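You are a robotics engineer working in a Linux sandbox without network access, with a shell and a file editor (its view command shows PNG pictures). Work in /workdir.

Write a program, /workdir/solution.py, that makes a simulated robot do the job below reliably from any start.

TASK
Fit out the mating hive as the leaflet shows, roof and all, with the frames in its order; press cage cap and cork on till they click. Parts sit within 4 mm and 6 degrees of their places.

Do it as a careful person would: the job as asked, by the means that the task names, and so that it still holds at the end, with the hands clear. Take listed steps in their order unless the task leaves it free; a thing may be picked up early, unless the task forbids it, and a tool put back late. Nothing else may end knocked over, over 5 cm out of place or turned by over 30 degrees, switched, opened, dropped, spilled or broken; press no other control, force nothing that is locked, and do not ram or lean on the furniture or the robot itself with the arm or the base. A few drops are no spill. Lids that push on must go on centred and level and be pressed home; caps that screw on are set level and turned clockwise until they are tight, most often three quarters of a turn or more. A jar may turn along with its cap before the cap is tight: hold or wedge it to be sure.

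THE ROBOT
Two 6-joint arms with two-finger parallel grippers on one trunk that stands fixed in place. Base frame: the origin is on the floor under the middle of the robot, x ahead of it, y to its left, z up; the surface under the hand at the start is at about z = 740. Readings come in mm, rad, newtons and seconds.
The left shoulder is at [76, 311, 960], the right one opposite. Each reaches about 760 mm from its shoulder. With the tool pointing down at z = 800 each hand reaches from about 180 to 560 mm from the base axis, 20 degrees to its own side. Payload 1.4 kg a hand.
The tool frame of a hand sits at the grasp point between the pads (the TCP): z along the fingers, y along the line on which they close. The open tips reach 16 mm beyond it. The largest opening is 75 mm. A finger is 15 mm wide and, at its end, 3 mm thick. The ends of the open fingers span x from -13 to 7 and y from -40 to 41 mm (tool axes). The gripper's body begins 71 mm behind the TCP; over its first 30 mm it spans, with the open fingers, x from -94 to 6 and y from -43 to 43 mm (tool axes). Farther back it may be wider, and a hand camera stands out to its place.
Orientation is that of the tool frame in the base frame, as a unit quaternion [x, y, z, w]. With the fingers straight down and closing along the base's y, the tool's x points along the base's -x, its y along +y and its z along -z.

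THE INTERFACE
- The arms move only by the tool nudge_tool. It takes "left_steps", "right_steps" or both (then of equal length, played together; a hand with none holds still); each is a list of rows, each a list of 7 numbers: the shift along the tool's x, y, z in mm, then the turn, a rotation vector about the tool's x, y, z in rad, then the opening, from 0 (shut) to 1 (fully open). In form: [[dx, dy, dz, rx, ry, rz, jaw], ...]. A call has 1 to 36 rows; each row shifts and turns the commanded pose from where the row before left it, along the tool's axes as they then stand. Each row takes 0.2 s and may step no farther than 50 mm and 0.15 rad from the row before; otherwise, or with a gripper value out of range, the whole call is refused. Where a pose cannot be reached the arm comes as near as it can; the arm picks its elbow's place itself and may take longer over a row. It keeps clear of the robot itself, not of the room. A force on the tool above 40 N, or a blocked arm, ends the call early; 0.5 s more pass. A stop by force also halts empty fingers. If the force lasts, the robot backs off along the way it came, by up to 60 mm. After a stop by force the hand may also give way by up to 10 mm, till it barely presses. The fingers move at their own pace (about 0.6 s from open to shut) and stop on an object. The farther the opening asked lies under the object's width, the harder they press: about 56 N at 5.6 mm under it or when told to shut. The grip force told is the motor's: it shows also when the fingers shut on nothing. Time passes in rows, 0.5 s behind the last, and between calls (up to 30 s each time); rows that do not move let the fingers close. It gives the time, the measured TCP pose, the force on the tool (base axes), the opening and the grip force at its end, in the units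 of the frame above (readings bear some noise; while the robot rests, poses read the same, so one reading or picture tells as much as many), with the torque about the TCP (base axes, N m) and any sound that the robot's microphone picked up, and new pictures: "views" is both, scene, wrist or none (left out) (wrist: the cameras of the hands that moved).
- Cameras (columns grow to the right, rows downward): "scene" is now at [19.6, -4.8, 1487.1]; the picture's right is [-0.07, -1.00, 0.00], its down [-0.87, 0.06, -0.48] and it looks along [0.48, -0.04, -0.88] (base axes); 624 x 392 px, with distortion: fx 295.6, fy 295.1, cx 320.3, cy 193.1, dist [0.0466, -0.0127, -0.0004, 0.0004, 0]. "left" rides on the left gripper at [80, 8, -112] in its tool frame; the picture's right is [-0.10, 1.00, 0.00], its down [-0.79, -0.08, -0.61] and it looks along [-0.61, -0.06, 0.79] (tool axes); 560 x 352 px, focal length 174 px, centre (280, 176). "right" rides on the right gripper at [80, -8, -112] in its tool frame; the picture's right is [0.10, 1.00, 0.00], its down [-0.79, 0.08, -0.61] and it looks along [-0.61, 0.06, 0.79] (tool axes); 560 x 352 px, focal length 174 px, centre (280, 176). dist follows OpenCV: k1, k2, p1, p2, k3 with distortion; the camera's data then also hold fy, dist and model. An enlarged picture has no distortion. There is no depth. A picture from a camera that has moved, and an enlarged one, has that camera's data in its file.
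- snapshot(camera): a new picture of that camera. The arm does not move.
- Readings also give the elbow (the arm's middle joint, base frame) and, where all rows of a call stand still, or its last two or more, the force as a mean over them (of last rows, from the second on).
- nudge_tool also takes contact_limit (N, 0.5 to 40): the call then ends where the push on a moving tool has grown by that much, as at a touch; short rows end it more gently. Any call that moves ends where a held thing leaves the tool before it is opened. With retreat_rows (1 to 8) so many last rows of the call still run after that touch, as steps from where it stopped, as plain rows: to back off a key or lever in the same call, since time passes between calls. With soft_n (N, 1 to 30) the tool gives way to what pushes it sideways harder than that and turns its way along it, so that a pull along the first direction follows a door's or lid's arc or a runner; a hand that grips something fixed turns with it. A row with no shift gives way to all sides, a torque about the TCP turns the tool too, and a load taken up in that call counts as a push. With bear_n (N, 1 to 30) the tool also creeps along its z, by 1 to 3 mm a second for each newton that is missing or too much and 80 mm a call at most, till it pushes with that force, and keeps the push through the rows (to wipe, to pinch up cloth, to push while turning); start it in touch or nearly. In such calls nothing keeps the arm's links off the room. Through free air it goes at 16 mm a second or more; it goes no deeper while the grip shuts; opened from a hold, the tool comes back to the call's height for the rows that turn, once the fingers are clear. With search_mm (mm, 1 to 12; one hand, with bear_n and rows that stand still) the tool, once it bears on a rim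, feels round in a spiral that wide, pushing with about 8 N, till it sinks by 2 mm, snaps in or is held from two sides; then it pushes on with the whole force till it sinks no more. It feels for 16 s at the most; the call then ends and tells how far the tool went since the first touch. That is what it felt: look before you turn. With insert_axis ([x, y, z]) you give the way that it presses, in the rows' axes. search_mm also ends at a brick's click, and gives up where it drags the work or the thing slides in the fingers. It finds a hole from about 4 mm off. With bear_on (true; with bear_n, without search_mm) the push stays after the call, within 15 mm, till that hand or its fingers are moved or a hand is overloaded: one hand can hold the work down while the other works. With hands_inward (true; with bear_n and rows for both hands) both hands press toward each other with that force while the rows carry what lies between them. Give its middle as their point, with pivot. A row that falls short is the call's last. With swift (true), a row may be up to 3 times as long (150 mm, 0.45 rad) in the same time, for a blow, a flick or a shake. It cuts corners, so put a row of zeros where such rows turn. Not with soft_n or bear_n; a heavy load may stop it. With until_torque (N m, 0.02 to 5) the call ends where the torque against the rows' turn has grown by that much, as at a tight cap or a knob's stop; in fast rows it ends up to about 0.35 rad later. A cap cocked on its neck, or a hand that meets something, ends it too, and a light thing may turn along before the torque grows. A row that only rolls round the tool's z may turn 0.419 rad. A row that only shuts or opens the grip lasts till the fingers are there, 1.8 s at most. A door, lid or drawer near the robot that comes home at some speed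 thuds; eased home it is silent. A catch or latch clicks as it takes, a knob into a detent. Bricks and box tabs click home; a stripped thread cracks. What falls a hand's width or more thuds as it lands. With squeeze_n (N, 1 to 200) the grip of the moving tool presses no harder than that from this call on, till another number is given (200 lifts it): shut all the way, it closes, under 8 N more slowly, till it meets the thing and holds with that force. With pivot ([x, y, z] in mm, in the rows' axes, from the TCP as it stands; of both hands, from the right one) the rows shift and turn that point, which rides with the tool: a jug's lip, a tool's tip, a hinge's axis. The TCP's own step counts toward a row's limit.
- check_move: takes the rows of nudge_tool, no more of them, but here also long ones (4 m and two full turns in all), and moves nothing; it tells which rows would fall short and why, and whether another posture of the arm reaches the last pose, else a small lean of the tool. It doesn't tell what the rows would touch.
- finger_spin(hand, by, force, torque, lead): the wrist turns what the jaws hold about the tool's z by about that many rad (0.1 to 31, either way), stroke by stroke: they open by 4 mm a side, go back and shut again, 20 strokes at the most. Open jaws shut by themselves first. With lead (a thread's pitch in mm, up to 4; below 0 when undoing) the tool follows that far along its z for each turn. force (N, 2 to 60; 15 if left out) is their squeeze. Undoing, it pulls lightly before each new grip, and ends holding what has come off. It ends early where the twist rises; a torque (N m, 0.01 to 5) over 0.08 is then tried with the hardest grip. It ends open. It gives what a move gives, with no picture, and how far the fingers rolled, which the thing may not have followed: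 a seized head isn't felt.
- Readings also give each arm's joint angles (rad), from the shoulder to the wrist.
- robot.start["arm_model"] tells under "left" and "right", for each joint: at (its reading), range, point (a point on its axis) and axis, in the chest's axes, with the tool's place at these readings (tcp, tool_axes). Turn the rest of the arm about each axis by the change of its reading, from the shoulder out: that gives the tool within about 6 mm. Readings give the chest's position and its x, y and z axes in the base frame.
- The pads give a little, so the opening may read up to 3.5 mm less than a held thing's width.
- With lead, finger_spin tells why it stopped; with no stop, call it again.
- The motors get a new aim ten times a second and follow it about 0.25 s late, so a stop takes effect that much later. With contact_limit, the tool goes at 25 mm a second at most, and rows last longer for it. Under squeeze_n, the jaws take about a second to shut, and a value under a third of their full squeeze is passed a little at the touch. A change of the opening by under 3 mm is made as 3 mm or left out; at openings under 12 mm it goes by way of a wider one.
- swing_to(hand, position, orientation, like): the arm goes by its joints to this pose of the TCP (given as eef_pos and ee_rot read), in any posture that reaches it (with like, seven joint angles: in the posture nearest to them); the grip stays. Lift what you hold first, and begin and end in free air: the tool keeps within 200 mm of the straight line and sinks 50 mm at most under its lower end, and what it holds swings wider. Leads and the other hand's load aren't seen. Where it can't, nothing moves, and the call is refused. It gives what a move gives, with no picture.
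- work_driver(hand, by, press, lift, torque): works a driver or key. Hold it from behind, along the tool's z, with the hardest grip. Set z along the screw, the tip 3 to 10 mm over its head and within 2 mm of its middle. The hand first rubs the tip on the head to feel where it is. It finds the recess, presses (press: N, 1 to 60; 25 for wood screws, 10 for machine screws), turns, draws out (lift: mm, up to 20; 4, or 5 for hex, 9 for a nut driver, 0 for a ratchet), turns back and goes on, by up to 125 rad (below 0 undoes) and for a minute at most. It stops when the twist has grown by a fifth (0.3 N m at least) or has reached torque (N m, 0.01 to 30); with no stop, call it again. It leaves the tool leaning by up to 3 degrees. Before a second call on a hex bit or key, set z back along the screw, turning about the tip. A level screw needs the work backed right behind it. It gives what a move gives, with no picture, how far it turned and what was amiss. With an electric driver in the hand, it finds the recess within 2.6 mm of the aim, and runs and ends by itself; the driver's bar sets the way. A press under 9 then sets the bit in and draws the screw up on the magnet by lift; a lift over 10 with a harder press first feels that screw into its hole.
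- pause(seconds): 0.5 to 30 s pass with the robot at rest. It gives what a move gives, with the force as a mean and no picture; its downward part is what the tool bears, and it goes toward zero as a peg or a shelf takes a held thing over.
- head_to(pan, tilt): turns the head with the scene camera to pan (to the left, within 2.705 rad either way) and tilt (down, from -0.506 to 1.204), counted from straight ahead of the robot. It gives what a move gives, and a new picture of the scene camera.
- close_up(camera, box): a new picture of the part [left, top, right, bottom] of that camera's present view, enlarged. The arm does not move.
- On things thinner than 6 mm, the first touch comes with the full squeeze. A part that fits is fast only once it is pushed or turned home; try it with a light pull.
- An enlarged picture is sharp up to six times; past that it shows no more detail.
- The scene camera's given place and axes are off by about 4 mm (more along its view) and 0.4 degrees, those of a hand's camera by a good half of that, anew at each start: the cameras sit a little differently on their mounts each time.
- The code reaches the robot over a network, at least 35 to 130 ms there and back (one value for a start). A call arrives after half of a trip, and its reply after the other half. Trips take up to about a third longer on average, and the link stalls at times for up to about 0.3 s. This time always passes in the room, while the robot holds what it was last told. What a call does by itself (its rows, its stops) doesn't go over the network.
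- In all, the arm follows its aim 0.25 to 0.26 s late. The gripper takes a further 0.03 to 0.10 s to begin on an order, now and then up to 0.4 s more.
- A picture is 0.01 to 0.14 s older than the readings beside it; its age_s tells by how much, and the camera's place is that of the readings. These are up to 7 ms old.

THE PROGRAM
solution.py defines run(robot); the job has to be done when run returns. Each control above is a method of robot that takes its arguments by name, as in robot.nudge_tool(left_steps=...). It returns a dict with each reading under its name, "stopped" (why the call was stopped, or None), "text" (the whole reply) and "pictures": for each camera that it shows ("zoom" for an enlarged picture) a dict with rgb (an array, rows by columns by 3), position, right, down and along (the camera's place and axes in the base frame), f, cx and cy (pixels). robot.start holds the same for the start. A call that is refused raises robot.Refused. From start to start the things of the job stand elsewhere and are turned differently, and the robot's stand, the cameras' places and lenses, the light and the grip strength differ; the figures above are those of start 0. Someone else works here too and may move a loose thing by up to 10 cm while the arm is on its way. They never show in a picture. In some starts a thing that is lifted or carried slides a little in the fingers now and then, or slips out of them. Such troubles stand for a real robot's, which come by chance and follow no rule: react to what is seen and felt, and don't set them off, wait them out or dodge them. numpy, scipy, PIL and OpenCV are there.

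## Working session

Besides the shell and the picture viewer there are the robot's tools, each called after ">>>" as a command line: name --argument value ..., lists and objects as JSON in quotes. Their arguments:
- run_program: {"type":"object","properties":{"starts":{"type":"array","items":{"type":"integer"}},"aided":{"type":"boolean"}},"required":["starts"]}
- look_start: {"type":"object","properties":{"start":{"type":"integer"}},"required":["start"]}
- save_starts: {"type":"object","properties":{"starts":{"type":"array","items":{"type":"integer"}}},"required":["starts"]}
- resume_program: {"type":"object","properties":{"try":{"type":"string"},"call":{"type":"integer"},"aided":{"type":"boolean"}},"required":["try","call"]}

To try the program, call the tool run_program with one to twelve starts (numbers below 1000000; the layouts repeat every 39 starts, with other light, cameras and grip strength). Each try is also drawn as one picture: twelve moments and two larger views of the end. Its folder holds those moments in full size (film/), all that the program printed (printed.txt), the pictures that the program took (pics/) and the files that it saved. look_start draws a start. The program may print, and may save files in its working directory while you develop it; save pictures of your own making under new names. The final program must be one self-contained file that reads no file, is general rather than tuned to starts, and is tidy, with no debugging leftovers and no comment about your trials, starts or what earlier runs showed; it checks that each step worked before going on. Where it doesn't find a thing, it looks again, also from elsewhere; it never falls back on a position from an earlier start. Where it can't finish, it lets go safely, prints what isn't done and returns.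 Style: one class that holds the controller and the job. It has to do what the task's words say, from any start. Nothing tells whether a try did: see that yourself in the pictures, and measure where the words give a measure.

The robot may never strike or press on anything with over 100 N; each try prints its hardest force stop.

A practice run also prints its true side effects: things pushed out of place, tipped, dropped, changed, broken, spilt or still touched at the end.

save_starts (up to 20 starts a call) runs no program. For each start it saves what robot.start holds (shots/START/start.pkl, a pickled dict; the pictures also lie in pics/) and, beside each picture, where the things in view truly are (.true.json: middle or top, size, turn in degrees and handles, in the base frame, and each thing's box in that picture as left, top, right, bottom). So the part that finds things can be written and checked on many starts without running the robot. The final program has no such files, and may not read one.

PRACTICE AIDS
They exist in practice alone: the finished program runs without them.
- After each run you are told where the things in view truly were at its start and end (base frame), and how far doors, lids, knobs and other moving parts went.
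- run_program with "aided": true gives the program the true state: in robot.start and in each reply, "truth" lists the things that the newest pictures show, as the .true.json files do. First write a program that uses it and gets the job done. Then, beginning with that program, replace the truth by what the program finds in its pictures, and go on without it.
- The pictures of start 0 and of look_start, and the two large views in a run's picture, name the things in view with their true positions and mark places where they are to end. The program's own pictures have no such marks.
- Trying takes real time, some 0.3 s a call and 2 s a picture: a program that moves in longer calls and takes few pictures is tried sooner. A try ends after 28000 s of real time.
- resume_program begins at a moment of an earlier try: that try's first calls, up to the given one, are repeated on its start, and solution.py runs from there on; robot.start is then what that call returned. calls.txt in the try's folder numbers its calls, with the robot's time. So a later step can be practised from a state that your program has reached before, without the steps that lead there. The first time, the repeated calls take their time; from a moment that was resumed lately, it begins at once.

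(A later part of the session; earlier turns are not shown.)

```bash
cd /workdir && cat src/40_fit.py src/50_find.py
```

```text
# ---------------------------------------------------------------- fitting shapes to pictures

TONES = np.array([[0.33, 0.45, 0.22], [1.0, -1.0, 0.0], [0.25, 0.35, -0.6]])  # from the logs of red, green, blue
WELL_BORNE = 0.42
TABLE_TONE = np.array([4.55, 0.32, 0.34])
PAINT_TONES, PAINT_SPREADS = np.split(np.array(list(COLOURS.values())), 2, axis=1)


def tones(colours):
    return np.log(colours.clip(0) + 8) @ TONES.T


def tone_of(paint, normal):
    return PAINT_TONES[paint] + (1 - normal[..., 2:].clip(0)) * SIDE_SHADE


def camera_pose(picture):
    return frame_of(picture["position"], np.array(picture["down"]), np.array(picture["along"]))


def view_of(picture, at, blind=()):
    """A picture from a camera pose; blind lists the balls that hide parts of it."""
    blind = np.reshape(blind, (-1, 4))
    return Record(at=at, f=picture["f"], centre=np.array([picture["cx"], picture["cy"]]) - 0.5,
                  size=np.array(picture["rgb"].shape[1::-1]), table=TABLE_TONE,
                  blind=blind[np.linalg.norm(blind[:, :3] - at[:3, 3], axis=1) > 65],
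                  image=cv2.GaussianBlur(picture["rgb"].astype(np.float32), (0, 0), 0.7))


def balance(view, usual):
    """The table's tone in a view: the commonest one near the usual one."""
    spots = np.array(list(product(np.arange(260, 860, 12), np.arange(-560, 560, 12), [TABLE])))
    seen = tones(sample(view.image, project(view, spots[in_sight(view, spots)])[0]))
    tone = usual
    for _ in range(8):
        weights = np.exp(-0.5 * (((seen - tone) / [0.25, 0.035, 0.035]) ** 2).sum(1))
        tone = (weights @ seen + 40 * usual) / (weights.sum() + 40)
    return tone


def project(view, points):
    """Pixels and depths of points."""
    local = carry(inverse(view.at), points)
    return view.centre + view.f * local[..., :2] / local[..., 2:].clip(1), local[..., 2]


def rays_of(view, pixels):
    return unit(np.c_[(pixels - view.centre) / view.f, np.ones(len(pixels))]) @ view.at[:3, :3].T


def sample(image, pixels):
    flat = pixels.reshape(-1, 2).astype(np.float32)
    rows = np.pad(flat, ((0, 1024 - len(flat) % 1024), (0, 0))).reshape(-1, 1024, 2)
    values = cv2.remap(image, rows, None, cv2.INTER_LINEAR, borderMode=cv2.BORDER_REPLICATE)
    return values.reshape(-1, *image.shape[2:])[:len(flat)].reshape(pixels.shape[:-1] + image.shape[2:])


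def cast(eye, rays, bodies):
    """What unit rays from an eye meet first: distance, number of the body (-1 for none), paint and normal."""
    count = len(rays)
    far, who, paint, normal = np.full(count, 1e5), np.full(count, -1), np.zeros(count, int), np.tile(Z, (count, 1))
    for number, thing in enumerate(bodies):
        origin, local = carry(inverse(thing.at), eye), rays @ thing.at[:3, :3]
        offsets = thing.shape.middles - origin
        beyond = (offsets ** 2).sum(1) - (thing.shape.halves ** 2).sum(1)
        close = (offsets @ local.T > np.sqrt(beyond.clip(0))[:, None]) | (beyond < 0)[:, None]
        for index in np.flatnonzero(close.any(1)):
            part, which = thing.shape.pieces[index], np.flatnonzero(close[index])
            slope = local[which] @ part.planes[:, :3].T + 1e-12
            cuts = -(part.planes[:, :3] @ origin + part.planes[:, 3]) / slope
            entries = np.where(slope < 0, cuts, -1e9)
            entry = entries.max(1)
            hit = (entry > 1) & (entry < np.minimum(np.where(slope < 0, 1e9, cuts).min(1), far[which]))
            which = which[hit]
            far[which], who[which], paint[which] = entry[hit], number, part.paint
            normal[which] = part.planes[entries[hit].argmax(1), :3] @ thing.at[:3, :3].T
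    return far, who, paint, normal


def in_sight(view, points, border=4):
    """Whether points lie in the picture and behind none of its blind balls."""
    pixels, depth = project(view, points)
    offsets, middles = points - view.at[:3, 3], view.blind[:, :3] - view.at[:3, 3]
    along = unit(offsets) @ middles.T
    hidden = (((middles ** 2).sum(1) - along ** 2 < view.blind[:, 3] ** 2) & (along > 0)
              & (along < np.linalg.norm(offsets, axis=-1, keepdims=True) + view.blind[:, 3]))
    return (depth > 25) & ((pixels > border) & (pixels < view.size - border)).all(-1) & ~hidden.any(-1)


def outline(view, bodies, wanted, points_each=220):
    """Points on those edges of the wanted bodies that should show, with what lies to both sides of each."""
    eye, points, tangents, owners = view.at[:3, 3], [], [], []
    for number, thing in enumerate(bodies):
        if not any(thing is other for other in wanted):
            continue
        edges = thing.shape.edges
        facing = np.einsum("ek,efk->ef", carry(inverse(thing.at), eye) - edges[:, 0], edges[:, 2:]) > 0
        sharp = (edges[:, 2] * edges[:, 3]).sum(1) < 0.7
        ends = carry(thing.at, edges[(facing.sum(1) == 1) | (facing.all(1) & sharp), :2])
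        lengths = np.linalg.norm(np.diff(project(view, ends)[0], axis=1)[:, 0], axis=1).clip(0, 900)
        step = np.clip(lengths.sum() / points_each / 2, 2.5, 14)
        marks, bounds = np.arange(step / 2, lengths.sum(), step), np.cumsum(lengths)
        edge = np.searchsorted(bounds, marks)
        tangent = ends[edge, 1] - ends[edge, 0]
        points.append(ends[edge, 1] - tangent * ((bounds[edge] - marks) / lengths[edge])[:, None])
        tangents.append(tangent)
        owners.append(np.full(len(edge), number))
    keep = in_sight(view, np.concatenate(points))
    points, tangents, owners = (np.concatenate(rows)[keep] for rows in (points, tangents, owners))
    across = unit(np.cross(points - eye, tangents))
    rays = unit(np.r_[points - 0.06 * across, points + 0.06 * across] - eye)
    far, who, paint, normal = (v.reshape(2, len(points), *v.shape[1:]) for v in cast(eye, rays, bodies))
    keep = ((np.abs(far.min(0) - np.linalg.norm(points - eye, axis=1)) < 1) & (who == owners).any(0)
            & (((normal[0] * normal[1]).sum(1) < 0.85) | (paint[0] != paint[1]) | (np.abs(far[0] - far[1]) > 2)))
    points, across = points[keep], across[keep]
    pixels, depth = project(view, points)
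    flat = across @ view.at[:3, :2]
    push = across * (view.f / depth / np.linalg.norm(flat, axis=1))[:, None]
    return Record(points=points, tangents=unit(tangents[keep]), owner=owners[keep], pixels=pixels, across=unit(flat), scale=view.f / depth,
                  slopes=np.c_[push, np.cross(points, push)], paint=paint[:, keep], normal=normal[:, keep])


def edge_weight(marks, before, after, strength):
    """How much a step in tone looks like the edge that the outline expects there."""
    wanted, spreads = tone_of(marks.paint, marks.normal)[:, :, None], PAINT_SPREADS[marks.paint][:, :, None]
    step, seen = wanted[1] - wanted[0], (after - before) * [1, 3, 3]
    misfit = np.log1p((((np.array([before, after]) - wanted) / (spreads + 0.15 * np.abs(step))) ** 2).mean(-1)).sum(0)
    step = step * [1, 3, 3]
    alike = (seen * step).sum(-1) / (np.linalg.norm(seen, axis=-1) + 0.03) / (np.linalg.norm(step, axis=-1) + 0.15)
    return 1 / (1 + np.exp(4.1 - 8 * strength / (strength + 0.1) + 0.8 * misfit - 1.3 * alike))


def crossings(view, marks, reach):
    """For each outline point the likeliest edges across it within reach: offsets (px) and weights."""
    offsets = np.arange(-reach - 4, reach + 5)
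    line = marks.pixels[:, None] + offsets[:, None] * marks.across[:, None]
    aside = marks.across[:, None, ::-1] * [-1.5, 1.5]
    colour = sum(sample(view.image, line + k * aside) for k in (-1, 0, 1)) / 3
    rise = (colour[:, 2:] - colour[:, :-2]) / (cv2.blur(colour, (5, 1))[:, 1:-1] + 8)
    strength = np.linalg.norm(rise @ TONES.T * [1, 1.5, 1.5], axis=2)
    left, middle, right = strength[:, 2:-4], strength[:, 3:-3], strength[:, 4:-2]
    tone = tones(colour) - view.table
    weight = edge_weight(marks, tone[:, 2:-6], tone[:, 6:-2], middle) * ((middle >= left) & (middle > right))
    best = np.argsort(-weight, axis=1)[:, :3 + reach // 10]
    places = offsets[4:-4] + (0.5 * (left - right) / np.minimum(left - 2 * middle + right, -1e-6)).clip(-1, 1)
    return np.take_along_axis(places, best, 1), np.take_along_axis(weight, best, 1)


def agree(slopes, places, weights, blur, worth, start, guesses):
    """Refines guesses for the unknowns till the outline lies on edges; gives the best and its covariance."""
    def pull(values, width):
        return weights * np.exp(-0.5 * ((places - (values @ slopes.T)[..., None]) / width[:, None]) ** 2)

    def merit(values, width):
        return np.log(0.1 + pull(values, width).sum(-1)) @ worth - 0.5 * ((start + values) ** 2).sum(-1)

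    spread = np.sqrt(np.mean(((guesses - guesses[0]) @ slopes.T) ** 2))
    wide = np.clip(spread / 4, 2, 7)
    values = guesses[np.argsort(-merit(guesses, np.hypot(blur, wide)))[:12]]
    values[-1] = guesses[0]
    for extra in wide * np.array([1, 0.85, 0.7, 0.55, 0.4, 0.3, 0.2, 0.1, 0, 0, 0]):
        width = np.hypot(blur, extra)
        pulls = pull(values, width)
        share = worth / width ** 2 / (0.1 + pulls.sum(-1))
        stiffness = (slopes.T * (share * pulls.sum(-1))[:, None]) @ slopes + np.eye(len(start))
        values = np.linalg.solve(stiffness, (share * (pulls * places).sum(-1) @ slopes - start)[..., None])[..., 0]
    best = merit(values, blur).argmax()
    return values[best], np.linalg.inv(stiffness[best]), pull(values[best], 1.5 * blur).max(-1)


def fit(views, bodies, wanted, play, rounds=3):
    """Moves bodies and cameras till the wanted bodies' outlines lie on the edges in the views.

    play lists what may move together, and by which twists (one standard deviation each).
    Gives the amounts of these twists, their covariance, and for each wanted body's name how well it
    is borne out (0 to 1) and by how many points.
    """
    count = sum(twists.shape[1] for _, twists in play)
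    movers, column = {}, 0
    for members, twists in play:
        for member in members:
            moves = movers.setdefault(id(member), (member, member.at, np.zeros((6, count))))[2]
            moves[:, column:column + twists.shape[1]] = twists
        column += twists.shape[1]

    def moves_of(member):
        return movers[id(member)][2] if id(member) in movers else np.zeros((6, count))

    body_moves = np.array([moves_of(thing) for thing in bodies])
    amounts, covariance, dice = np.zeros(count), np.eye(count), np.random.default_rng(0)
    owners = support = np.zeros(0)
    for stage in range(rounds if wanted else 0):
        rows = []
        for view in views:
            marks = outline(view, bodies, wanted, 220 if stage else 110)
            if len(marks.points):
                slopes = np.einsum("nt,ntk->nk", marks.slopes, body_moves[marks.owner] - moves_of(view))
                spread = np.percentile(np.linalg.norm(slopes, axis=1), 90)
                rows.append((view, marks, slopes, np.clip(2.2 * spread / 4 ** stage, 6, 70)))
        if not rows:
            break
        reach = int(max(row[3] for row in rows))
        places, weights = (np.concatenate(column) for column in zip(*[crossings(v, m, reach) for v, m, _, _ in rows]))
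        slopes, owners = np.concatenate([row[2] for row in rows]), np.concatenate([row[1].owner for row in rows])
        blur = np.hypot(0.7, 0.4 * np.concatenate([row[1].scale for row in rows]))
        guesses = dice.normal(size=((700, 60, 12)[min(stage, 2)], count)) / 4 ** stage
        guesses[0] = 0
        step, covariance, support = agree(slopes.astype(np.float32), places.astype(np.float32), weights, blur,
                                          np.full(len(blur), 0.25), amounts, guesses.astype(np.float32))
        amounts = amounts + step
        for member, start, moves in movers.values():
            member.at = motion(moves @ amounts) @ start
    borne = {thing.name: (support[owners == n].sum() / max((owners == n).sum(), 1), int((owners == n).sum()))
             for n, thing in enumerate(bodies) if any(thing is other for other in wanted)}
    return Record(amounts=amounts, covariance=covariance, borne=borne)


def support(result, *things):
    """How well a fit bears some things out, or all of them."""
    shares, counts = np.reshape([result.borne[thing.name] for thing in things] or list(result.borne.values()), (-1, 2)).T
    return shares @ counts / (counts.sum() + 8)


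def around(at, reach):
    return at[:3, 3] + reach * np.r_[np.eye(3), -np.eye(3)]


def box_around(view, points, least, most):
    """The part of a view to enlarge, within limits, so that it shows some points."""
    pixels = project(view, points)[0].clip(0, view.size)
    half = view.size / 2 * np.clip((1.15 * np.ptp(pixels, axis=0) / view.size).max(), 1 / most, 1 / least)
    middle = ((pixels.min(0) + pixels.max(0)) / 2).clip(half, view.size - half)
    return np.r_[middle - half, middle + half].round().astype(int).tolist()


def stitch(pictures):
    """One picture from enlarged parts of the same view."""
    f = np.mean([p["f"] for p in pictures])
    low = np.min([-f / p["f"] * np.array([p["cx"], p["cy"]]) for p in pictures], axis=0)
    high = np.max([f / p["f"] * (np.array(p["rgb"].shape[1::-1]) - [p["cx"], p["cy"]]) for p in pictures], axis=0)
    size = tuple(int(v) for v in high - low)
    total, weights = np.zeros((*size[::-1], 3), np.float32), np.full((*size[::-1], 1), 1e-9, np.float32)
    for p in pictures:
        k = f / p["f"]
        warp = np.array([[k, 0, k * (0.5 - p["cx"]) - low[0] - 0.5], [0, k, k * (0.5 - p["cy"]) - low[1] - 0.5]])
        weight = cv2.warpAffine(np.ones(p["rgb"].shape[:2], np.float32), warp, size, borderValue=1e-6)[..., None]
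        total += weight * cv2.warpAffine(p["rgb"], warp, size, flags=cv2.INTER_CUBIC, borderMode=cv2.BORDER_REPLICATE)
        weights += weight
    return {**pictures[0], "rgb": total / weights, "f": f, "cx": -low[0], "cy": -low[1]}


# ---------------------------------------------------------------- finding things in pictures

TABLE_AREA, FAR_SIDE = ((520, 0), (350, 620)), ((900, 0), (220, 400))  # the middle and half the size of where things lie
HANGING = TABLE + 10  # the foot of what hangs in the rack
FAIR, SURE = 0.3, 0.52  # credits of a find


def colour_odds(tone, paint, side):
    """Log odds that a tone is that of a paint on a level or an upright face, and not background."""
    def density(middle, spread):
        return np.exp(-0.5 * (((tone - middle) / spread) ** 2).sum(-1)) / np.prod(spread, axis=-1)

    background = 0.7 * density(PAINT_TONES[0], PAINT_SPREADS[0]) + 40
    own = density(PAINT_TONES[paint] + np.multiply.outer(side, SIDE_SHADE), PAINT_SPREADS[paint])
    return np.log(own / background + 0.15).clip(max=2)


def faces(view, bodies, thing, count):
    """Points spread over what shows of a body's faces: where, their paint, and whether they are upright."""
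    corners = project(view, carry(thing.at, thing.shape.hull))[0].clip(-2000, 3000)
    steps = np.arange(8 * count)[:, None] * [0.7549, 0.5698] % 1
    rays = rays_of(view, corners.min(0) + steps * np.ptp(corners, axis=0))
    rays = rays[cast(view.at[:3, 3], rays, [thing])[1] == 0][:count]
    far, who, paint, normal = cast(view.at[:3, 3], rays, [thing] + [other for other in bodies if other is not thing])
    points = view.at[:3, 3] + far[:, None] * rays
    seen = (who == 0) & in_sight(view, points)
    return Record(points=points[seen], paint=paint[seen], side=normal[seen, 2] < 0.5, share=seen.sum() / max(len(rays), 1))


def balanced(values, groups):
    """A mean that falls steeply where any one group's values are low."""
    counts = np.bincount(np.array(groups, int))
    means = (np.bincount(np.array(groups, int), values) + 0.1) / (counts + 1)
    return np.prod(means ** (counts / max(len(groups), 1))) * len(groups) / (len(groups) + 3)


def proof(views, bodies, thing):
    """How well the views bear a body out: by edges and by colour (each about 0 to 1), and how much of it shows."""
    edges, runs, colours, paints, share = [], [], [], [], 0
    others = [other for other in bodies if other is not thing]
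    for number, view in enumerate(views):
        marks, face = outline(view, bodies, [thing], 120), faces(view, bodies, thing, 150)
        if len(marks.points) and len(face.points):
            beside = [cast(view.at[:3, 3], rays_of(view, marks.pixels + side * marks.across), others)[1] for side in (-3, 3)]
            own = beside[0] == beside[1]
            places, weights = crossings(view, marks, 4)
            edges += list((weights * np.exp(-0.5 * places ** 2 / (1 + (0.6 * marks.scale[:, None]) ** 2))).max(1)[own])
            runs += list(4 * number + np.round(np.arctan2(*marks.across[own].T) * 4 / np.pi) % 4)
            seen = tones(sample(view.image, project(view, face.points)[0])) - view.table
            off = (seen - PAINT_TONES[face.paint] - np.outer(face.side, SIDE_SHADE)) / PAINT_SPREADS[face.paint]
            colours += list(1 / (1 + ((off ** 2).mean(1) / 3) ** 2))
            paints += list(face.paint)
            share = max(share, face.share)
    return Record(edges=balanced(edges, runs), colour=balanced(colours, paints), share=share)


def uncovered(view, known, above):
    """A mask of the pixels that show neither the robot nor known bodies; of the rack and its frames, only above a height."""
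    covered = np.ones(view.size[::-1], np.uint8)
    covered[1:-1, 1:-1] = 0
    for thing in known:
        lowest = above if thing.kind in ("rack", *FRAMES) else 0
        for corners in (carry(thing.at, part.corners) for part in thing.shape.pieces):
            pixels, depth = project(view, corners.clip([-np.inf, -np.inf, lowest]))
            if depth.min() > 5 and corners[:, 2].max() > lowest:
                cv2.fillConvexPoly(covered, cv2.convexHull(pixels.round().astype(np.int32)), 1)
    for pixel, depth, radius in zip(*project(view, view.blind[:, :3]), view.blind[:, 3]):
        if depth > radius:
            cv2.circle(covered, tuple(int(v) for v in pixel), int(radius * view.f / depth), 1, -1)
    return 1 - cv2.dilate(covered, np.ones((5, 5), np.uint8))


def resized(view, factor):
    image = cv2.resize(view.image, None, fx=factor, fy=factor, interpolation=cv2.INTER_AREA)
    return Record(**{**vars(view), "image": image, "f": view.f * factor, "centre": (view.centre + 0.5) * factor - 0.5,
                     "size": np.array(image.shape[1::-1])})


def evened(view, known):
    """A view with the shadows on the table evened out, and a map of how much of it looks like table."""
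    small = resized(view, min(1, (view.at[2, 3] - TABLE) / view.f / 3))
    tone, free = tones(small.image) - view.table, uncovered(small, known, TABLE)
    weight = np.exp(-0.5 * ((tone[..., 1:] / [0.05, 0.08]) ** 2).sum(-1)) * free * (np.abs(tone[..., 0] + 0.6) < 1)
    light, weight, free = (cv2.resize(cv2.GaussianBlur(np.float32(plane), (0, 0), 12), tuple(view.size))
                           for plane in (weight * tone[..., 0], weight, free))
    shade = (light / (weight + 0.02)).clip(max=0)[..., None]
    return Record(**{**vars(view), "image": np.float32((view.image + 8) * np.exp(-shade) - 8),
                     "table_share": (weight + 0.02) / (free + 0.02)})


def clues(view, known, top, spots):
    """A coarse copy of a view, with its tones and its edges by direction; blank where a thing can't show."""
    small = resized(view, min(1, 0.7 * np.median(np.linalg.norm(spots - view.at[:3, 3], axis=1)) / view.f))
    small.free = uncovered(small, known, top)
    small.tone = np.float32(tones(small.image) - view.table)
    gx, gy = (cv2.Sobel(small.tone * np.float32([1, 2, 2]), -1, *order) / 4 for order in ((1, 0), (0, 1)))
    xx, yy, xy = (gx * gx).sum(-1), (gy * gy).sum(-1), (gx * gy).sum(-1)
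    strength, angle = np.sqrt(xx + yy), np.arctan2(2 * xy, xx - yy)
    strength = strength ** 2 / (strength ** 2 + 0.015) * small.free
    small.edges = [strength * np.exp(3 * np.cos(angle - k * np.float32(np.pi / 4)) - 3) for k in range(8)]
    return small


def candidates(view, known, kind, rests, near, reach):
    """The poses, resting in one of the given ways within reach of a place, in the order in which they suit a view."""
    form = SHAPES[kind]
    radius, middle = np.linalg.norm(form.half), carry(rests[0], form.middle)
    step = np.clip(radius / 11, 3, 9)
    spots = np.array(list(product(*[np.arange(c - r, c + r + 1, step) for c, r in zip(near, reach)], [0])))
    pixels, depth = project(view, spots + middle)
    border = radius * view.f / depth.clip(40)[:, None] / 2
    open_table = (sample(view.table_share, pixels) > 0.15) & (gaps(np.c_[spots + middle, 0 * depth], known, 1.0) > 0)
    spots = spots[(depth > 40) & ((pixels > -border) & (pixels < view.size + border)).all(1) & (open_table | (radius > 70))]
    if not len(spots):
        return
    small = clues(view, known, carry(rests[0], form.hull)[:, 2].max() - 8, spots + middle)
    disc = cv2.getStructuringElement(cv2.MORPH_ELLIPSE, (int(0.6 * step) * 2 + 1,) * 2)
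    maps = [cv2.blur(cv2.dilate(edge, disc), (3, 3)) for edge in small.edges]
    clutter = 0.12 + 0.8 * np.mean(maps, axis=0)
    maps = [2 * (edge - clutter) * small.free for edge in maps]
    paints = sorted({part.paint for part in form.pieces})
    maps += [0.5 * colour_odds(small.tone, paint, side) * small.free for paint in paints for side in (0, 1)]
    maps, (height, width) = np.array(maps, np.float32).ravel(), small.free.shape
    lens = np.array([[small.f, 0, small.centre[0] + 0.5], [0, small.f, small.centre[1] + 0.5], [0, 0, 1]])
    lens, eye, found = lens @ view.at[:3, :3].T, view.at[:3, 3], []
    sight = eye - spots - middle
    cells = np.round(unit(sight)[:, :2] / 0.35) @ [1, 100]
    for rest in rests:
        sweep = 2 * np.pi / (len(likenesses(kind)) if rest[2, 2] > 0.99 else 1)
        yaws = np.linspace(0, sweep, int(np.ceil(sweep * radius / step / 1.5)), endpoint=False)
        patterns = {}
        for cell in np.unique(cells):
            here = spots[cells == cell]
            base, toward = np.float32((here - eye) @ lens.T), unit(sight[cells == cell].mean(0))
            for yaw in yaws:
                key = round(wrap(np.arctan2(toward[1], toward[0]) - yaw) / 0.4), round(np.arcsin(toward[2]) / 0.25)
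                if key not in patterns:
                    patterns[key] = pattern(kind, rest, key[0] * 0.4, key[1] * 0.25)
                marks, face = patterns[key]
                turned = spin(Z, yaw)
                ends = project(small, carry(turned, np.array([marks[0], marks[0] + marks[1]])) + here.mean(0))[0]
                layer = np.r_[np.round(np.arctan2(*(ends[1] - ends[0]).T[::-1]) * 8 / np.pi + 4) % 8,
                              8 + 2 * np.searchsorted(paints, face.paint) + face.side].astype(np.int32)
                own = np.float32(carry(turned, np.r_[marks[0], face.points]) @ lens.T)
                nearness = 1 / np.maximum(own[:, 2:] + base[:, 2], 1)
                column, row = (((own[:, k, None] + base[:, k]) * nearness).clip(0, size - 1).astype(np.int32)
                               for k, size in enumerate((width, height)))
                score = maps.take(row * width + column + (layer * height * width)[:, None]).mean(0)
                for _ in range(3):
                    peak = here[score.argmax()]
                    found.append((score.max(), peak, turned @ rest))
                    score[np.abs(here[:, 0] - peak[0]) + np.abs(here[:, 1] - peak[1]) < 4 * step] = 0
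    best = []
    for score, spot, turned in sorted(found, key=lambda entry: -entry[0])[:300]:
        at = pose(spot) @ turned
        if score > 0.02 and all(mismatch(kind, at, other) > 2.5 * step for other in best) and fits_in(kind, at, known, 2 * step):
            best.append(at)
            yield at


def fits_in(kind, at, known, overlap):
    """Whether a thing in a pose reaches no farther than so much into the known things."""
    form = SHAPES[kind]
    core = (form.middles + (form.halves - overlap).clip(0) * np.array(list(product((-1, 0, 1), repeat=3)))[:, None]).reshape(-1, 3)
    return (gaps(np.c_[carry(at, core), np.zeros(len(core))], known, 1.0) < -overlap / 3).mean() < 0.08


def pattern(kind, rest, azimuth, elevation):
    """Some edge points (with their directions) and face points of a resting thing, as seen from a direction."""
    thing = body(kind, rest)
    toward = np.array([np.cos(azimuth) * np.cos(elevation), np.sin(azimuth) * np.cos(elevation), np.sin(elevation)])
    view = Record(at=frame_of(carry(rest, thing.shape.middle) + 700 * toward, np.cross(toward, [0.01, 0, 1]), -toward),
                  f=1400, centre=np.full(2, 1000.0), size=np.full(2, 2000), blind=np.zeros((0, 4)))
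    marks = outline(view, [thing], [thing], 60)
    some = np.linspace(0, len(marks.points) - 1, 40).astype(int)
    return (marks.points[some], marks.tangents[some]), faces(view, [thing], thing, 24)


def mismatch(kind, first, second):
    """How far the corners of a thing lie apart in two poses, allowing for its symmetry."""
    hull = SHAPES[kind].hull
    return np.linalg.norm(carry(first @ likenesses(kind), hull) - carry(second, hull), axis=-1).max(-1).min()


def on_table(thing, shift, turn):
    """The play of a thing that may slide and turn on its support."""
    return [thing], freedoms(pose(carry(thing.at, thing.shape.middle)), [shift, shift, 0, 0, 0, turn])


def search(views, known, kind, rests, near, reach):
    """The best supported pose of a thing near a place, with its proof; None if nothing there resembles it."""
    views, found = [evened(view, known) for view in views], []
    for view in views:
        for rank, at in zip(range(16), candidates(view, known, kind, rests, near, reach)):
            if rank > 4 and found and credit(best_of(found).proof) > SURE:
                break
            thing = body(kind, at)
            fit(views, known + [thing], [thing], [on_table(thing, 4, 5 / np.linalg.norm(thing.shape.half))], rounds=2)
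            thing.proof = proof(views, known + [thing], thing)
            found += [thing] * bool(fits_in(kind, thing.at, known, 6))
    return best_of(found)


def best_of(finds):
    return max(filter(None, finds), key=lambda thing: credit(thing.proof), default=None)


def credit(shown):
    return shown.edges * shown.colour ** 0.5 * min(1, 0.5 + shown.share)


def find(views, known, kind):
    """Looks all over the table for a thing as it usually stands; frames and feeder may hang in the rack."""
    frames = [thing.at[:2, 3] for thing in known if thing.kind in FRAMES and not thing.base]
    row = (np.mean(frames, axis=0), (125, 125)) if frames else TABLE_AREA
    if kind in FRAMES:
        top = search(views, known, kind + " top", [pose(HANGING * Z)], *row)
        return top and Record(**vars(body(kind, top.at)), proof=top.proof)
    for rack in (thing for thing in known if thing.kind == "rack" and kind == "feeder"):
        found = search(views, known, kind, [pose(HANGING * Z)], rack.at[:2, 3], (130, 130))
        if found and credit(found.proof) > FAIR and (np.abs(carry(inverse(rack.at), found.at[:3, 3])[:2]) < [115, 25]).all():
            return found
    return search(views, known, kind, rests_of(kind)[:1], *{"rack": row, "leaflet": FAR_SIDE}.get(kind, TABLE_AREA))


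def visible(view, bodies, points):
    offsets = points - view.at[:3, 3]
    return in_sight(view, points) & (cast(view.at[:3, 3], unit(offsets), bodies)[0] > np.linalg.norm(offsets, axis=1) - 1)
```

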